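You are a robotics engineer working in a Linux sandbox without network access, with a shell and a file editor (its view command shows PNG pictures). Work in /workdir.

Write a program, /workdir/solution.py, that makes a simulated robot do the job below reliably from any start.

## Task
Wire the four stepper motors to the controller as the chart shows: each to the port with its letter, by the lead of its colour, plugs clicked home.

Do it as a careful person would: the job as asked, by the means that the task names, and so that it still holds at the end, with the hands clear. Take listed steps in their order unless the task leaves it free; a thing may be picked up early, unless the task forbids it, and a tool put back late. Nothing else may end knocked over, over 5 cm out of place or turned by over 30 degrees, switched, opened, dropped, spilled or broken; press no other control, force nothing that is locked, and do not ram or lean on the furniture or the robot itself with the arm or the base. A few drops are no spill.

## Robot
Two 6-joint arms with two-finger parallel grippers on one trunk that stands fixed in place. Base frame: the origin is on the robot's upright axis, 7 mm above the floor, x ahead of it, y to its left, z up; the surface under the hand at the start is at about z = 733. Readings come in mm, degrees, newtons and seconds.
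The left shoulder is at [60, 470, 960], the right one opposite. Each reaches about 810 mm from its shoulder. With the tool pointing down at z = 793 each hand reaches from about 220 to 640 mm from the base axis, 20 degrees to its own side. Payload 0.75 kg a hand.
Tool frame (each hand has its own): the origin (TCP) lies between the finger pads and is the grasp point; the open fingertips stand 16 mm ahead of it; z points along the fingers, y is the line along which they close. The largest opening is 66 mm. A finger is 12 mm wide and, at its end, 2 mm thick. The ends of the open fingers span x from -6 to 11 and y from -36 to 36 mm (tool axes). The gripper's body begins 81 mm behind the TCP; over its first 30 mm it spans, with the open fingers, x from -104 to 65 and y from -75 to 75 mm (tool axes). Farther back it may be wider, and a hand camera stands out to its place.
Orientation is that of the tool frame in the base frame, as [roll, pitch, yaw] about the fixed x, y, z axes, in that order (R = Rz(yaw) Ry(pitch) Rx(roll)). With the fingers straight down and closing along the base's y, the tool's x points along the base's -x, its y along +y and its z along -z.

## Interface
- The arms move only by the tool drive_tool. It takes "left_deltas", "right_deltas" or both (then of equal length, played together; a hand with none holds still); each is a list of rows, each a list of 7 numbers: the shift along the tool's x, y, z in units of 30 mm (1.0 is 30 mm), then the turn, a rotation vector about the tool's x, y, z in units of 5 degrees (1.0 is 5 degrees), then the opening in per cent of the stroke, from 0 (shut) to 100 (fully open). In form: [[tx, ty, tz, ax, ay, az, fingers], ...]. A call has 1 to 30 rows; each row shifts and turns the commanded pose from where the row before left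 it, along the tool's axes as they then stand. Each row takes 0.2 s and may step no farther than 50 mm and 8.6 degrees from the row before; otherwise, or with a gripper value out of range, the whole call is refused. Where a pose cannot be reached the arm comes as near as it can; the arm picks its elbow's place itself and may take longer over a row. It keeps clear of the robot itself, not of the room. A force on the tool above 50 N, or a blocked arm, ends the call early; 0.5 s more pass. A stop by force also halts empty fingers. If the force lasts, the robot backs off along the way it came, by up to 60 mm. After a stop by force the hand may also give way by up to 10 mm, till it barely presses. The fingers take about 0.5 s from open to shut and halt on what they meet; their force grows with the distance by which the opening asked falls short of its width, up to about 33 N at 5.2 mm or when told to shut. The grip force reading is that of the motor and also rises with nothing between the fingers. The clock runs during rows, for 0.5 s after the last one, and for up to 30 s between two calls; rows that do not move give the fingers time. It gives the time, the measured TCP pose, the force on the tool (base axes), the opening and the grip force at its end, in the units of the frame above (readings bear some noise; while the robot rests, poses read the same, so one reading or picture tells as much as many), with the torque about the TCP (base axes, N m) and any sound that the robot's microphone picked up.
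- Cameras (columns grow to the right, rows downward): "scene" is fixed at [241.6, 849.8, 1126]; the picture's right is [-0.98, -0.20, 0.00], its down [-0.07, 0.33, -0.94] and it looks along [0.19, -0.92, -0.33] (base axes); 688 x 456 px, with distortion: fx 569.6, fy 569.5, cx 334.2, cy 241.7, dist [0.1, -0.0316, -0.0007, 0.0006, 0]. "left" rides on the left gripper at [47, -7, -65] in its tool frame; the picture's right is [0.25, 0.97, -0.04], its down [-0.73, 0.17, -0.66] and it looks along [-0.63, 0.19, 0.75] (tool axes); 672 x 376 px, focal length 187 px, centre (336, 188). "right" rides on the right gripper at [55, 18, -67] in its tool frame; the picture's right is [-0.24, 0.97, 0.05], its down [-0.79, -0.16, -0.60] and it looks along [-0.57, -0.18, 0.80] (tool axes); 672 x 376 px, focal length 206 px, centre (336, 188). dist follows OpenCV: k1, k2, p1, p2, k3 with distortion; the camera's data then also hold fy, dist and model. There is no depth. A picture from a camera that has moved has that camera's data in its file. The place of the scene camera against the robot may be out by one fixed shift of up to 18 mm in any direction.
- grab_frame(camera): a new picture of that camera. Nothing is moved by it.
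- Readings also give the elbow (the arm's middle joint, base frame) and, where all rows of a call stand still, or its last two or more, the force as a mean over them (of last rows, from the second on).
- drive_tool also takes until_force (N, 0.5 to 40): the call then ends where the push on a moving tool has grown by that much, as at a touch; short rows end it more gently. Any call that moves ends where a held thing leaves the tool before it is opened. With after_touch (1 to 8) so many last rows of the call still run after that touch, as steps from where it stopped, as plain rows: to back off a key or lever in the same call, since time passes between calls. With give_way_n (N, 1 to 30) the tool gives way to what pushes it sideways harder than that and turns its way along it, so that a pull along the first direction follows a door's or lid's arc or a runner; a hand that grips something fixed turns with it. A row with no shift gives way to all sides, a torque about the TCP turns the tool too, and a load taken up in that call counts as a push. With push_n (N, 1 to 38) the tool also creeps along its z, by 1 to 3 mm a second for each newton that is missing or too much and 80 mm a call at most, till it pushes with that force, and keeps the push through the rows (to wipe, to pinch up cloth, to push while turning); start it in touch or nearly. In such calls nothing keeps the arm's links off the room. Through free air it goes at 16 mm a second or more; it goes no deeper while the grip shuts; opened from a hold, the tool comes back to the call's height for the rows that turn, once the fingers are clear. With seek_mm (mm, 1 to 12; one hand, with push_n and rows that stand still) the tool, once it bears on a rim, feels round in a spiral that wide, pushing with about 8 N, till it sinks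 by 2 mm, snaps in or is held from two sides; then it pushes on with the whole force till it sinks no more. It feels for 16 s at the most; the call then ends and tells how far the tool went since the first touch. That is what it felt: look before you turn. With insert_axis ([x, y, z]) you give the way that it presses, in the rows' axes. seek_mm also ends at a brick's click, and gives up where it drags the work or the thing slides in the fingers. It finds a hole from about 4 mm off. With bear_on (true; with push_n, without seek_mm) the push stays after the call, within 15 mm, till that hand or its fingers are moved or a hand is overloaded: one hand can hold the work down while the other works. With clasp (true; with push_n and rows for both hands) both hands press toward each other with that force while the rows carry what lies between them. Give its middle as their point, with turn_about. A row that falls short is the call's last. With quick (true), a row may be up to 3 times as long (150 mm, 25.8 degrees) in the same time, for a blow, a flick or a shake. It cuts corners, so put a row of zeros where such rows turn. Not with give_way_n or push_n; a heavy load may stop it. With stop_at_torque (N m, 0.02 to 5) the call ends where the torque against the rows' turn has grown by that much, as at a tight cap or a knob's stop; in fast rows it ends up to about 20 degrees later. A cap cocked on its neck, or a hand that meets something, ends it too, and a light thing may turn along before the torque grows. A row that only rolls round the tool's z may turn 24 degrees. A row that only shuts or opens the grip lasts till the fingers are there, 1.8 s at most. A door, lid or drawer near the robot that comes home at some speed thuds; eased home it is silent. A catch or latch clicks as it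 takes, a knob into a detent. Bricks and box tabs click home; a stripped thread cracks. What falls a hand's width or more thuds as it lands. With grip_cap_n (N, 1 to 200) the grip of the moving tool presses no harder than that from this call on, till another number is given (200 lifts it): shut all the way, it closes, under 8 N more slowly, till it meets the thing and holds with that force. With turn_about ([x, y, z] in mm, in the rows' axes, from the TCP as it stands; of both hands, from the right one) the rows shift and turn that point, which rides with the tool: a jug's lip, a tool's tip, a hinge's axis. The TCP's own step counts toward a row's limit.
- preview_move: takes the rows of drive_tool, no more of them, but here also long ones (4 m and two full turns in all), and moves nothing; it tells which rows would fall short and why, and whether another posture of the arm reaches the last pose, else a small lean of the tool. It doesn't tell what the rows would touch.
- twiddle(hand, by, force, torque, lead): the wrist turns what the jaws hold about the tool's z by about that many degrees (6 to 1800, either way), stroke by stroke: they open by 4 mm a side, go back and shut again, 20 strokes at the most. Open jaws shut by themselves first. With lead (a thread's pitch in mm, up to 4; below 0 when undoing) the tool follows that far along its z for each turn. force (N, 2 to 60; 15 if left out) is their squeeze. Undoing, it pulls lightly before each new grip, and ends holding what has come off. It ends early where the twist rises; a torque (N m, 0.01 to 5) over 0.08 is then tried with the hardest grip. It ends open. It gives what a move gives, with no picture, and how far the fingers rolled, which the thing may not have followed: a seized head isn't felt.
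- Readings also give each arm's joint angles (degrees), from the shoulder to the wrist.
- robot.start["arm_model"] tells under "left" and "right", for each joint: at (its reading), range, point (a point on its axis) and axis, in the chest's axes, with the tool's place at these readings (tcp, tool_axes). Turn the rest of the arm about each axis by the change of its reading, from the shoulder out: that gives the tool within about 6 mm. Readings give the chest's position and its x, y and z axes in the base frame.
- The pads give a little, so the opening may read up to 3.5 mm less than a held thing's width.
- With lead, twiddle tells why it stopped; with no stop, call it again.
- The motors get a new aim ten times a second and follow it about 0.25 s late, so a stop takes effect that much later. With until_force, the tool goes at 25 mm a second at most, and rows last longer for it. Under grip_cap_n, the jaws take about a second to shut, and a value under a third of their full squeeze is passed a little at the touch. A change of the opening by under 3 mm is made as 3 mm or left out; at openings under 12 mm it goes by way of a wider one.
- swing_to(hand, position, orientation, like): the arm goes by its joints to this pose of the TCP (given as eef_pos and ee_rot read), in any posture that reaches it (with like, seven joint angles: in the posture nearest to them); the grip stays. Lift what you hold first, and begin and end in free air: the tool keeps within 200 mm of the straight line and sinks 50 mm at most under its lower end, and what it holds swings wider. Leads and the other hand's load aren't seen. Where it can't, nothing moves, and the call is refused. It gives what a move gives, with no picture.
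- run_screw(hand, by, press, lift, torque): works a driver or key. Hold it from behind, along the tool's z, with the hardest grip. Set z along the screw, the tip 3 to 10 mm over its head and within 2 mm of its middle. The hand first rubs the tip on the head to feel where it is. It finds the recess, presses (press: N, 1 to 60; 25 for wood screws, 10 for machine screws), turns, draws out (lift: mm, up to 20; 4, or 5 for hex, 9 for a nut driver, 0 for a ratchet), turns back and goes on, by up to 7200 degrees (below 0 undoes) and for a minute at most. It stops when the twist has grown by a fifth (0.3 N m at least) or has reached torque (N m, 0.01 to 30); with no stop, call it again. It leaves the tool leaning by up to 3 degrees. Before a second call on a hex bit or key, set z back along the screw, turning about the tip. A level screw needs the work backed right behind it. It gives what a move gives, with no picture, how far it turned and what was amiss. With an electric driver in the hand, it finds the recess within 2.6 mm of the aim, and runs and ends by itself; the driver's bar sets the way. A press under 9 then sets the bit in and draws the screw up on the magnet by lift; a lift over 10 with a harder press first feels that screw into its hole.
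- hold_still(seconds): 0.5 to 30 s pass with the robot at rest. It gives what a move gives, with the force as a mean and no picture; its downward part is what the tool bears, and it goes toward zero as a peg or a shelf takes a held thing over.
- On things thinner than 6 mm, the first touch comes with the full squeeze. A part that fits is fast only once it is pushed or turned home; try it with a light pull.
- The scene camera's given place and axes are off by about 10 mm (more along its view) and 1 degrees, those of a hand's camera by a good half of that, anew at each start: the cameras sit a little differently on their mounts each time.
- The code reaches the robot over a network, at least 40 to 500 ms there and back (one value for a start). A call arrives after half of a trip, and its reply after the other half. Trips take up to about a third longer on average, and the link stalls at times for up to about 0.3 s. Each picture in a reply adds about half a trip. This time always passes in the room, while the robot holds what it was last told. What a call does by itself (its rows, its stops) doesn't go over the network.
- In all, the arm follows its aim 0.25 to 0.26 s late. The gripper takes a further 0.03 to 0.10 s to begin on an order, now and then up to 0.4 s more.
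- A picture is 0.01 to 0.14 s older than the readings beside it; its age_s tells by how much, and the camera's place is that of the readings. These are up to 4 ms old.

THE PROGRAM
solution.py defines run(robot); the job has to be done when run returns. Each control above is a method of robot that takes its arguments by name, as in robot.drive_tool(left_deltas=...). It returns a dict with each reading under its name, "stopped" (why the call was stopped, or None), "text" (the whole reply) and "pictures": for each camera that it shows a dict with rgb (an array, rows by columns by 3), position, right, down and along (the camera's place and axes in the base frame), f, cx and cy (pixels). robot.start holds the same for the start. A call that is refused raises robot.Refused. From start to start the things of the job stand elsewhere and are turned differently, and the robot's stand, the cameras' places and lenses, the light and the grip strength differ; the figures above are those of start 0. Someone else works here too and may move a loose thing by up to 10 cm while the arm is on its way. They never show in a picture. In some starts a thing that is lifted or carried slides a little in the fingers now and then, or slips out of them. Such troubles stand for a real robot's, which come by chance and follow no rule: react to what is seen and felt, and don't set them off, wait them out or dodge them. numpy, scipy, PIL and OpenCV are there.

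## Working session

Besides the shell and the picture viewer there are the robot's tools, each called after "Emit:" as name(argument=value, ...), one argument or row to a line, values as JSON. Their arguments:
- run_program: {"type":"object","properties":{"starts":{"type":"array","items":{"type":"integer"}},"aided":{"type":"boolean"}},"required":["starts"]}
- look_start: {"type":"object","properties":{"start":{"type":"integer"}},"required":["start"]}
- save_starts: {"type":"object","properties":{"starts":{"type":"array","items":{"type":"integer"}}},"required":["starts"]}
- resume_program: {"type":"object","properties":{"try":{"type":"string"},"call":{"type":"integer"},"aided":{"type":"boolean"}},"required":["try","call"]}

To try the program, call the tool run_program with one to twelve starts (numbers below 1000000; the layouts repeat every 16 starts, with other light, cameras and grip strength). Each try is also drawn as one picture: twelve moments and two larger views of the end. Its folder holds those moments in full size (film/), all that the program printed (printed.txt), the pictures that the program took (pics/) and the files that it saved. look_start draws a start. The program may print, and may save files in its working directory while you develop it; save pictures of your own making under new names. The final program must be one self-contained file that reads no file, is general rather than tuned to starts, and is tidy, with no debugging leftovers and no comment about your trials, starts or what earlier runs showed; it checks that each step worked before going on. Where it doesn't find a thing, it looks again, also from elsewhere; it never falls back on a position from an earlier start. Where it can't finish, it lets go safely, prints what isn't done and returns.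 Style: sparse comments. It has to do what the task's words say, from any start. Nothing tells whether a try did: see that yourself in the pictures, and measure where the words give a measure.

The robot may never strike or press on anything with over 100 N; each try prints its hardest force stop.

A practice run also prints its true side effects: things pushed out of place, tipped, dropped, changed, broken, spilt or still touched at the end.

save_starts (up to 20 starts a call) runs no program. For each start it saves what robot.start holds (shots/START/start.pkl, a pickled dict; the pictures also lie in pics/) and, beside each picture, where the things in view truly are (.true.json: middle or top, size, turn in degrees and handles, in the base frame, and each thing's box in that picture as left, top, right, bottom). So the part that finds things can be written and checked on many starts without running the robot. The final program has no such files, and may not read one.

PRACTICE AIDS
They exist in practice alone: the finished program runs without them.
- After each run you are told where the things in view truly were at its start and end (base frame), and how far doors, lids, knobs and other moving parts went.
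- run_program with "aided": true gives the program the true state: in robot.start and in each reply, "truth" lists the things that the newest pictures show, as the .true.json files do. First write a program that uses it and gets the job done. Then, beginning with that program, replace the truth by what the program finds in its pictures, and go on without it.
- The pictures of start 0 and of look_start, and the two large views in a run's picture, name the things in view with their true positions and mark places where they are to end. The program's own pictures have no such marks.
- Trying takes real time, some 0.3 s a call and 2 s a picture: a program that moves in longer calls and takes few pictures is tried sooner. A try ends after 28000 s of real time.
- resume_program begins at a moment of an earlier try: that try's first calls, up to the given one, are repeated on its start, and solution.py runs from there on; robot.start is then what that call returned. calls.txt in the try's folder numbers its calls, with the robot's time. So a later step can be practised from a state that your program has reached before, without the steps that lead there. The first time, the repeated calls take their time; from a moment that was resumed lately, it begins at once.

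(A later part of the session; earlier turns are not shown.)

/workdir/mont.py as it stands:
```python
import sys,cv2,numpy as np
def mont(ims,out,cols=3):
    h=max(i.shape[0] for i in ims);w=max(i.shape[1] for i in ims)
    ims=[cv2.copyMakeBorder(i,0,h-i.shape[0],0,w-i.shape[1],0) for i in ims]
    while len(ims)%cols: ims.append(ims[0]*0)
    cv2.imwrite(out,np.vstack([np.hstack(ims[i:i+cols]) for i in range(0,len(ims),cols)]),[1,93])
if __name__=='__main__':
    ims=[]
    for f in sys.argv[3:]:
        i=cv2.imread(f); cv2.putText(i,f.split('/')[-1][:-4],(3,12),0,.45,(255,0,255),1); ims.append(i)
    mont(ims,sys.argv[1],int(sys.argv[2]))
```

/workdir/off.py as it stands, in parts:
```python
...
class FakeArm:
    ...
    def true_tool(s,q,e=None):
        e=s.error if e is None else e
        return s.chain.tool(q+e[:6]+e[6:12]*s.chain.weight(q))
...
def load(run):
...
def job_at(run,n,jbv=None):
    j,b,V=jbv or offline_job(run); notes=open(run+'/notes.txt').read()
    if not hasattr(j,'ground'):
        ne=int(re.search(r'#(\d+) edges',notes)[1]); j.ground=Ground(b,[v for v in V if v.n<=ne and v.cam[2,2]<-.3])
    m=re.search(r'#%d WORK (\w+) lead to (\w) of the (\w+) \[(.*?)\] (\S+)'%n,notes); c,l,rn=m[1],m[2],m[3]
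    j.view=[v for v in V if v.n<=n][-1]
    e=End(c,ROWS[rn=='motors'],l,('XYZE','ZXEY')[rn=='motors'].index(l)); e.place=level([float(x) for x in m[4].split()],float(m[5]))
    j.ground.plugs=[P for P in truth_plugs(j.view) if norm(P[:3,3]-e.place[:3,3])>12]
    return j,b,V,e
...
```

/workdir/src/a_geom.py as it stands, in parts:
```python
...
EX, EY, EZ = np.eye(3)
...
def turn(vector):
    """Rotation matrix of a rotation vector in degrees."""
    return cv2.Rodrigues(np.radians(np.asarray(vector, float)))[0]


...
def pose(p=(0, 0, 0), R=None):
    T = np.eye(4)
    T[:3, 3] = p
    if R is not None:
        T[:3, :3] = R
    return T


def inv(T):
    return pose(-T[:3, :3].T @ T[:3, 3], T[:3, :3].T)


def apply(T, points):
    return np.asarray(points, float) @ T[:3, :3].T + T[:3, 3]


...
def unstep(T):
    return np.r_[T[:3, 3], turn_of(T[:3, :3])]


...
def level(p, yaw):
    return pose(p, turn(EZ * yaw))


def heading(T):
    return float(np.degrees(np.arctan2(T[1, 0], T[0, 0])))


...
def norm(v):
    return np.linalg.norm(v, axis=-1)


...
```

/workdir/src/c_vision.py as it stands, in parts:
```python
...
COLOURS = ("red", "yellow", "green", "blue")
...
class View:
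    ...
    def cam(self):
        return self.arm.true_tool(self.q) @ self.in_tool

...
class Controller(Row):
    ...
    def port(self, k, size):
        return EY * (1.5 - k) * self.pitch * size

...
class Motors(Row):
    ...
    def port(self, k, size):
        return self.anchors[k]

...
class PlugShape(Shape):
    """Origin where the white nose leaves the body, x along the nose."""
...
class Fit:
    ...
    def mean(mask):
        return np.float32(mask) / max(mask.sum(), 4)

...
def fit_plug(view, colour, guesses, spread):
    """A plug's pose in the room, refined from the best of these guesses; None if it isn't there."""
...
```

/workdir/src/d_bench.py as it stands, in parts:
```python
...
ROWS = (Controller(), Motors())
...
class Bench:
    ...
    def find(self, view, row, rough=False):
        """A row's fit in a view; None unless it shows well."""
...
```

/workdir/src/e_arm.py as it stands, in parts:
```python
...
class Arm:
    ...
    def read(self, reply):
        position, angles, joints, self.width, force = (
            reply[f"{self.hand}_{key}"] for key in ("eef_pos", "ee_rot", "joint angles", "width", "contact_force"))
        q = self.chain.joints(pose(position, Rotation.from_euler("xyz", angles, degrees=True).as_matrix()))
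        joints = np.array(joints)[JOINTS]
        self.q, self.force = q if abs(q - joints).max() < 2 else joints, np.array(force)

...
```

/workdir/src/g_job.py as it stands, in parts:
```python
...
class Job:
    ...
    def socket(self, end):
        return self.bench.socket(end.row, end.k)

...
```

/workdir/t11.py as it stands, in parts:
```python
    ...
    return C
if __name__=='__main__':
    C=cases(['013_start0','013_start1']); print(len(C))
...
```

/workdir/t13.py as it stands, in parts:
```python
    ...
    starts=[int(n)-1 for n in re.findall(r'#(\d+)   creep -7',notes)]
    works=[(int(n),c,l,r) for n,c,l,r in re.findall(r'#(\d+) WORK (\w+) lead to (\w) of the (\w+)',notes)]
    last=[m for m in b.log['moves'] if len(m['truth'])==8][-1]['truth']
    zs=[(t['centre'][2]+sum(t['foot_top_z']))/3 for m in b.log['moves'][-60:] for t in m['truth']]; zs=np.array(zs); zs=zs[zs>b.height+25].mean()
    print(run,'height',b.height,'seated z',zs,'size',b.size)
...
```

View /workdir/v/m.jpg

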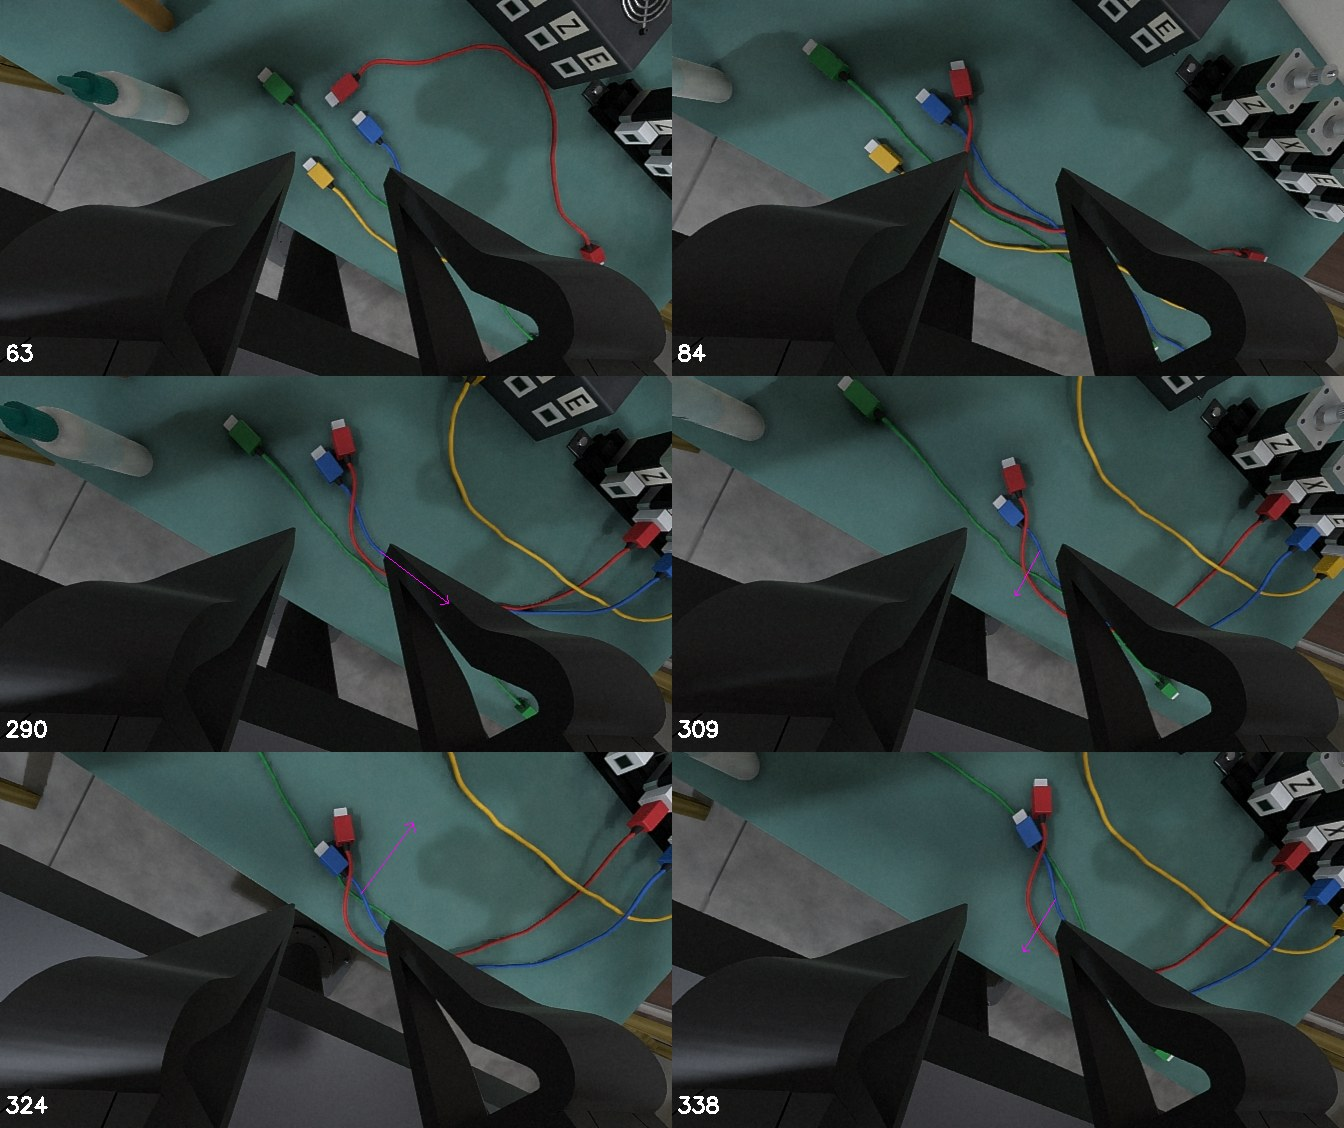

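```bash
cd /workdir && cat > t18.py <<'E'
from off import *
# true tip offsets against outcome for every 12 N push
for run in sys.argv[1:]:
    b,V=load(run); M={m['n']:m for m in b.log['moves']}; notes=open(run+'/notes.txt').read()
    works=[(int(n),c,l,r) for n,c,l,r in re.findall(r'#(\d+) WORK (\w+) lead to (\w) of the (\w+)',notes)]
    def tp(t): return level(np.r_[t['centre'][:2],(t['centre'][2]+sum(t['foot_top_z']))/3],t['yaw']+90)@pose(R=turn(EY*(90-t['tilt'])))
    fin={}
    for m in b.log['moves'][-80:]:
        for t in m['truth']: fin[t['name'].split()[0],(inv(b.frame)@tp(t))[1,3]<0]=tp(t)
    P=[(int(n),float(f),np.array(p.split(),float)) for n,f,p in re.findall(r'#(\d+)   push (\d+) 0 \[(.*?)\]',notes)]
    last=None
    for i,(n,f,p) in enumerate(P):
        if f!=12: continue
        _,col,let,rn=[w for w in works if w[0]<n][-1]; row=ROWS[rn=='motors']; k=('XYZE','ZXEY')[rn=='motors'].index(let)
        S0=b.socket(row,k); F=min((T for (c,_),T in fin.items() if c==col),key=lambda T:norm(T[:3,3]-S0[:3,3])); S=pose(apply(F,17*EX*b.size),S0[:3,:3])@pose(-4.5*EX)
        out=[]
        for nn in (n-3,n-2,n):
            ts=[tp(t) for t in M[nn]['truth'] if t['name'].startswith(col)]
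            T=min(ts,key=lambda T:norm(T[:3,3]-S[:3,3])); out.append(apply(inv(S)@T,21.5*EX*b.size))
        print(n,col[0],rn[0],'IN ' if p[0]-P[i-2][2][0]>1.5 else '   ','est4',P[i-2][2].round(1),'est12 x %.1f'%p[0],'true before',out[0].round(1),'true4',out[1].round(1),'hole at',(P[i-2][2]-out[1])[1:].round(1))
E
python3 t18.py runs/016_start0 runs/016_start2 | awk 'NR%1==0' | cut -c1-130 | awk '{k=$2$3; if($4=="IN"||$1-p>5||NR%3==0) print; p=$1}'
```

```text
140 b c     est4 [ 1.7 -2.5  1.8] est12 x 2.3 true before [-3.   1.5  2.4] true4 [-0.1  0.3  3.8] hole at [-2.8 -1.9]
148 b c     est4 [ 2.3  1.8 -2.5] est12 x 2.5 true before [0.2 4.4 2.9] true4 [0.3 5.4 1.9] hole at [-3.6 -4.3]
160 b c     est4 [ 2.3 -0.2 -2.4] est12 x 2.5 true before [0.1 5.5 4. ] true4 [0.  4.5 3. ] hole at [-4.7 -5.3]
174 b c     est4 [ 3.2  1.2 -0.1] est12 x 3.0 true before [-3.1  0.6  5.3] true4 [-0.1  1.4  6. ] hole at [-0.2 -6.1]
246 b m IN  est4 [ 2.4 -0.4 -1.2] est12 x 5.8 true before [-1.1  0.7  0.6] true4 [ 1.8 -0.9  0.3] hole at [ 0.5 -1.5]
321 r c IN  est4 [ 0.8 -0.3 -1.6] est12 x 4.2 true before [1.  3.1 0.5] true4 [ 1.   2.4 -0.5] hole at [-2.7 -1.2]
391 r m     est4 [ 2.1 -0.4 -0.3] est12 x 2.4 true before [-2.1  0.5  3.1] true4 [-0.3 -1.6  2.8] hole at [ 1.2 -3. ]
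395 r m     est4 [ 2.6 -1.6 -1.2] est12 x 2.6 true before [-0.4 -3.6  2.5] true4 [-0.3 -2.6  2.9] hole at [ 1.  -4.1]
407 r m     est4 [ 2.4 -2.9  0.3] est12 x 2.7 true before [ 0.6 -3.7  4.6] true4 [ 0.6 -3.7  3.9] hole at [ 0.8 -3.6]
426 r m     est4 [ 2.4  0.7 -0.1] est12 x 2.5 true before [-1.1  0.8  3.6] true4 [-0.1  0.4  3.9] hole at [ 0.3 -4. ]
430 r m     est4 [ 2.5 -2.2 -0.6] est12 x 2.5 true before [-0.2 -1.6  3.6] true4 [-0.2 -1.6  3.6] hole at [-0.5 -4.1]
442 r m     est4 [ 2.6 -2.6  0.2] est12 x 2.7 true before [-0.3 -2.6  4.6] true4 [-0.3 -2.6  4.6] hole at [ 0.  -4.3]
460 r m     est4 [ 1.4 -1.8 -2.3] est12 x 1.4 true before [-0.4 -3.6 -0.4] true4 [ 0.6 -4.7 -0.8] hole at [ 2.9 -1.5]
464 r m     est4 [ 1.3  0.2 -1.3] est12 x 1.9 true before [-0.3 -2.6  0.6] true4 [-0.3 -2.6  0.6] hole at [ 2.8 -1.9]
468 r m IN  est4 [ 2.6  2.3 -1.5] est12 x 4.2 true before [ 0.9 -0.7  0.3] true4 [ 1.9 -0.8 -0.1] hole at [ 3.  -1.3]
512 y m IN  est4 [ 1.6  1.3 -0.9] est12 x 3.9 true before [-0.1  1.2  0.9] true4 [ 0.9  1.1 -0.1] hole at [ 0.2 -0.8]
532 y m IN  est4 [ 1.8 -1.5 -0.6] est12 x 4.9 true before [-0.1  0.8  0.9] true4 [ 1.8 -0.3 -0.1] hole at [-1.1 -0.5]
552 y m IN  est4 [ 1.2  0.9 -0.6] est12 x 3.8 true before [-0.3 -2.2  1.3] true4 [ 0.7 -1.3 -0.1] hole at [ 2.1 -0.5]
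597 y m     est4 [-0.8  1.  -1.5] est12 x -0.6 true before [-0.1  0.8 -4. ] true4 [-0.1  0.4 -4. ] hole at [0.5 2.5]
601 y m     est4 [-0.7  0.6 -1.5] est12 x -0.5 true before [-0.1  0.8 -4. ] true4 [-0.1  0.8 -4. ] hole at [-0.2  2.5]
613 y m     est4 [-0.7 -1.6 -0.2] est12 x -0.6 true before [-0.2 -1.2 -3. ] true4 [-0.2 -1.2 -2.3] hole at [-0.4  2.1]
631 y m     est4 [-0.3  0.6 -1.1] est12 x -0.0 true before [-0.   1.8 -3. ] true4 [-0.   1.8 -3. ] hole at [-1.2  1.9]
635 y m     est4 [-0.6  0.6 -1.4] est12 x -0.4 true before [-0.   1.8 -4. ] true4 [-0.   1.8 -3.6] hole at [-1.2  2.2]
647 y m     est4 [-0.3  1.2 -1.3] est12 x -0.2 true before [ 0.1  2.8 -3.3] true4 [ 0.1  2.8 -3. ] hole at [-1.6  1.7]
665 y m     est4 [-0.3  1.6 -0.8] est12 x -0.2 true before [-0.2 -0.5 -2.6] true4 [-0.2 -0.5 -2.6] hole at [2.2 1.9]
669 y m     est4 [-0.2  1.6 -0.9] est12 x -0.3 true before [-0.2 -0.2 -2.6] true4 [-0.2 -0.2 -2.6] hole at [1.8 1.7]
681 y m     est4 [-0.4 -0.5  1.4] est12 x 0.0 true before [ 0.7 -2.6 -0.6] true4 [ 0.7 -2.6 -0.6] hole at [2.1 2.1]
720 y m     est4 [ 0.1 -0.5 -0.5] est12 x -0.0 true before [-0.2 -1.2 -3. ] true4 [-0.2 -1.2 -3. ] hole at [0.7 2.5]
724 y m     est4 [ 0.1 -1.4 -0.2] est12 x 0.2 true before [-0.2 -1.5 -3. ] true4 [-0.2 -1.5 -3. ] hole at [0.2 2.8]
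736 y m     est4 [ 0.4 -1.5  2.3] est12 x 1.6 true before [ 0.7 -2.2  0. ] true4 [ 0.7 -2.2  0. ] hole at [0.8 2.3]
740 y m IN  est4 [ 2.1 -0.1  2.2] est12 x 4.2 true before [ 1.8 -0.3 -0.6] true4 [ 1.8 -0.3 -0.3] hole at [0.3 2.5]
786 y c     est4 [ 1.1  0.  -0.2] est12 x 1.3 true before [0.1 2.1 1.8] true4 [1.1 2.4 1.8] hole at [-2.4 -2. ]
790 y c     est4 [1.  2.8 0.8] est12 x 1.2 true before [-0.7  4.5  2.5] true4 [0.4 5.5 2.8] hole at [-2.7 -2. ]
802 y c     est4 [1.  6.  2.5] est12 x 1.2 true before [-0.6  6.5  4.2] true4 [0.6 8.8 4.5] hole at [-2.9 -1.9]
820 y c IN  est4 [ 1.8  2.  -1.5] est12 x 5.2 true before [0.  0.1 1.5] true4 [1.1 1.4 0.2] hole at [ 0.6 -1.7]
931 g c IN  est4 [ 1.7  0.3 -1. ] est12 x 5.7 true before [0.9 1.2 1.3] true4 [1.9 1.1 0.3] hole at [-0.8 -1.3]
1005 r m     est4 [ 1.1 -1.7 -1.7] est12 x 1.7 true before [-1.1 -0.6  0.2] true4 [-0.3 -2.6 -0.8] hole at [ 1.  -0.9]
1013 r m IN  est4 [ 3.2  1.4 -1.7] est12 x 5.4 true before [ 0.9 -1.5 -0.1] true4 [ 1.9 -0.5  0.3] hole at [ 1.9 -2. ]
1028 r m     est4 [1.4 1.5 0.5] est12 x 1.6 true before [0.1 2.4 3.3] true4 [0.1 2.4 2.3] hole at [-0.9 -1.8]
1036 r m     est4 [1.6 0.8 0.1] est12 x 1.4 true before [0.  1.  3.7] true4 [0.  1.  2.3] hole at [-0.2 -2.2]
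1040 r m IN  est4 [ 2.5 -1.9 -2.2] est12 x 6.1 true before [-0.  -0.   2.3] true4 [ 0.9 -1.1  0.3] hole at [-0.8 -2.5]
1099 g m IN  est4 [ 2.1 -0.4 -1. ] est12 x 4.7 true before [ 0.9 -0.   1.9] true4 [ 1.9 -0.1 -0.1] hole at [-0.3 -0.9]
1159 b c     est4 [0.8 0.2 0.4] est12 x 1.0 true before [-1.   1.4  1.7] true4 [0.  2.3 2. ] hole at [-2.1 -1.6]
1171 b c     est4 [ 0.9  2.4 -1.2] est12 x 1.1 true before [-0.9  3.7  0.4] true4 [0.2 4.6 0. ] hole at [-2.2 -1.2]
1193 b c IN  est4 [ 1.8  1.9 -1.3] est12 x 4.5 true before [-1.1  0.7  1.7] true4 [-0.   1.6  0.4] hole at [ 0.3 -1.6]
173 r m IN  est4 [ 1.1  0.5 -0.1] est12 x 4.2 true before [ 0.7  0.8 -0.1] true4 [ 1.8 -0.1 -0.1] hole at [0.6 0.1]
208 y c IN  est4 [1.2 0.6 0.8] est12 x 3.4 true before [ 0.8 -0.8 -0.5] true4 [2.7 0.3 0.2] hole at [0.3 0.7]
246 y m IN  est4 [ 1.9 -0.3  0.3] est12 x 4.5 true before [-1.2 -0.3 -0.9] true4 [ 1.8 -0.1 -0.3] hole at [-0.2  0.6]
279 b m IN  est4 [ 1.7 -0.   0.1] est12 x 4.2 true before [ 1.7  0.9 -0.2] true4 [ 2.8  0.  -0.2] hole at [-0.   0.3]
377 g c IN  est4 [ 2.  -0.   0.2] est12 x 4.8 true before [-0.1 -1.2 -0.5] true4 [ 1.8  0.  -0.1] hole at [-0.   0.3]
497 r c IN  est4 [ 1.7 -0.4  1. ] est12 x 4.6 true before [ 0.8 -1.6 -0.7] true4 [ 1.7 -0.1  0.3] hole at [-0.3  0.7]
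535 b c IN  est4 [ 1.3 -1.   0.6] est12 x 7.2 true before [ 0.9 -1.2  0.3] true4 [1.8 0.3 0.3] hole at [-1.3  0.3]
583 g m     est4 [-0.6 -1.3 -2.1] est12 x -0.6 true before [ 0.7 -0.3 -2. ] true4 [ 0.7 -0.3 -3. ] hole at [-1.   0.9]
587 g m     est4 [-0.6 -2.9 -1.8] est12 x -0.5 true before [ 0.8 -1.3 -2. ] true4 [ 0.9 -2.3 -3. ] hole at [-0.6  1.2]
599 g m IN  est4 [ 0.5 -1.2  1.4] est12 x 3.9 true before [0.6 0.7 0.4] true4 [ 1.7 -0.2  0. ] hole at [-1.   1.4]
733 g m     est4 [0.5 3.1 0.2] est12 x 0.3 true before [0.4 2.3 4.3] true4 [0.3 4.7 3. ] hole at [-1.6 -2.8]
741 g m     est4 [ 2.  -1.3 -2.5] est12 x 2.2 true before [-0.5  1.6  0. ] true4 [ 2.7 -0.1  0. ] hole at [-1.2 -2.5]
753 g m     est4 [ 0.6  1.9 -4.1] est12 x 0.9 true before [ 0.4  3.1 -1. ] true4 [ 0.3  4.1 -1. ] hole at [-2.1 -3.1]
767 g m     est4 [ 0.5 -0.8 -2.3] est12 x 0.6 true before [ 0.9 -1.9  2.4] true4 [ 0.9 -1.9  0.3] hole at [ 1.1 -2.7]
771 g m IN  est4 [ 1.6  1.6 -2.5] est12 x 8.2 true before [ 0.9 -1.9  3. ] true4 [1.7 0.2 0. ] hole at [ 1.5 -2.5]
856 y c IN  est4 [ 1.3 -0.6 -0.2] est12 x 4.1 true before [ 0.5  2.5 -0.2] true4 [1.7 0.6 0.1] hole at [-1.2 -0.3]
```

```bash
cd /workdir && cat > t19.py <<'E'
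from off import *
# dataset of held plugs before the socket, with true pose (z taken relative to the socket)
def dataset(runs):
    D=[]
    for run in runs:
        b,V=load(run); M={m['n']:m for m in b.log['moves']}; b.seen={*ROWS,*b.arms.values()}; notes=open(run+'/notes.txt').read()
        starts=[int(n) for n in re.findall(r'#(\d+) held',notes)]
        works=[(int(n),c,l,r) for n,c,l,r in re.findall(r'#(\d+) WORK (\w+) lead to (\w) of the (\w+)',notes)]
        Z=np.array([((t['centre'][2]+sum(t['foot_top_z']))/3,apply(inv(b.frame),t['centre'])[1]) for m in b.log['moves'][-60:] for t in m['truth']]); Z=Z[Z[:,0]>b.height+25]
        for v,l in zip(V,b.log['views']):
            if v.n not in starts or not l.get('plugs') or l['plugs'][0][1][2,3]<b.height+18: continue
            _,col,let,rn=[w for w in works if w[0]<v.n][-1]; row=ROWS[rn=='motors']; k=('XYZE','ZXEY')[rn=='motors'].index(let)
            zs=Z[(Z[:,1]<20)==(rn=='motors'),0].mean(); S0=b.socket(row,k); fit=b.find(v,row)
            if not fit: continue
            dz=apply(v.cam@fit.T,row.port(k,fit.size))[2]-zs
            tool=v.arm.true_tool(v.q); P=l['plugs'][0][3]; d=[];tl=[]
            for m in [M[n] for n in range(v.n-2,v.n+4) if n in M]:
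                c=apply(v.arm.true_tool(m['q'])@inv(tool)@P,-12.5*EX*b.size)
                ts=[t for t in m['truth'] if t['name'].startswith(col) and norm(t['centre']-c)<15]
                if ts: t=ts[0]; d.append(np.r_[t['centre'][:2],(t['centre'][2]+sum(t['foot_top_z']))/3]-c); tl.append(t['tilt'])
            if len(d)<4 or np.ptp(tl)>2: continue
            pitch=90-np.mean(tl); tipz=apply(P,-12.5*EX*b.size)[2]+np.mean(d,0)[2]+dz-np.radians(pitch)*21.5*b.size
            G=pose(np.r_[apply(P,9*EX*b.size)[:2],tipz],turn(EZ*heading(P))@turn(EY*pitch))@pose(-9*EX*b.size)
            D.append((run,v,col,G,b))
    return D
def evaluate(D,spread=(4,.7,4,.3,6,1),detail=False):
    E=[]
    for run,v,col,G,b in D:
        Q=fit_plug(v,col,[G],spread)
        if Q is not None: E.append((run,v.arm.hand,col,apply(Q,9*EX*b.size)[2]-apply(G,9*EX*b.size)[2],unstep(inv(G)@Q)[4]))
    A=np.array([e[3:] for e in E])
    if detail:
        for key in sorted({e[:2] for e in E}): a=np.array([e[3:] for e in E if e[:2]==key]); print(key,len(a),a.mean(0),a.std(0))
        for c in COLOURS: a=np.array([e[3:] for e in E if e[2]==c]); print(c,len(a),a.mean(0),a.std(0))
    return len(A),A.mean(0),A.std(0)
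def setshape(bw=9,bl=26,bh=7,nw=6.5,nl=9,nh=3.6,b0=0):
    PlugShape.body=((-bl,-bw,-bh),(b0,bw,bh)); PlugShape.nose=((0,-nw,-nh),(nl,nw,nh)); PlugShape.solids=(PlugShape.body,PlugShape.nose,PlugShape.collar)
if __name__=='__main__':
    D=dataset(sys.argv[1:]); print(evaluate(D,detail=True))
    for kw in [dict(bw=8.7),dict(bw=8.5),dict(bl=25.4),dict(bh=6.5),dict(nw=6.3),dict(nh=4),dict(bw=8.7,bl=25.6,bh=6.7,b0=-.3)]:
        setshape(**kw); print(kw,evaluate(D))
E
python3 t19.py runs/016_start0 runs/016_start2
```

```text
('runs/016_start0', 'left') 9 [-0.83 -4.98] [1.46 3.45]
('runs/016_start0', 'right') 13 [-0.43 -2.43] [0.26 0.65]
('runs/016_start2', 'left') 5 [-1.24 -1.36] [0.48 1.01]
('runs/016_start2', 'right') 6 [-0.58 -0.02] [0.28 0.33]
red 8 [-0.35 -2.06] [0.61 0.92]
yellow 12 [-0.72 -2.54] [0.64 1.54]
green 6 [-0.98 -1.17] [0.48 1.54]
blue 7 [-0.78 -4.2 ] [1.39 4.4 ]
(33, array([-0.69, -2.53]), array([0.86, 2.56]))
{'bw': 8.7} (33, array([-0.16, -2.04]), array([0.91, 2.64]))
{'bw': 8.5} (33, array([ 0.2 , -1.72]), array([1.04, 2.72]))
{'bl': 25.4} (33, array([-0.2 , -2.04]), array([1.18, 2.79]))
{'bh': 6.5} (33, array([-0.78, -0.93]), array([1. , 2.7]))
{'nw': 6.3} (33, array([-0.57, -2.66]), array([0.84, 2.43]))
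{'nh': 4} (33, array([-0.98, -2.06]), array([1.59, 4.9 ]))
{'bw': 8.7, 'bl': 25.6, 'bh': 6.7, 'b0': -0.3} (33, array([-0.12,  1.7 ]), array([1.1 , 2.87]))
```

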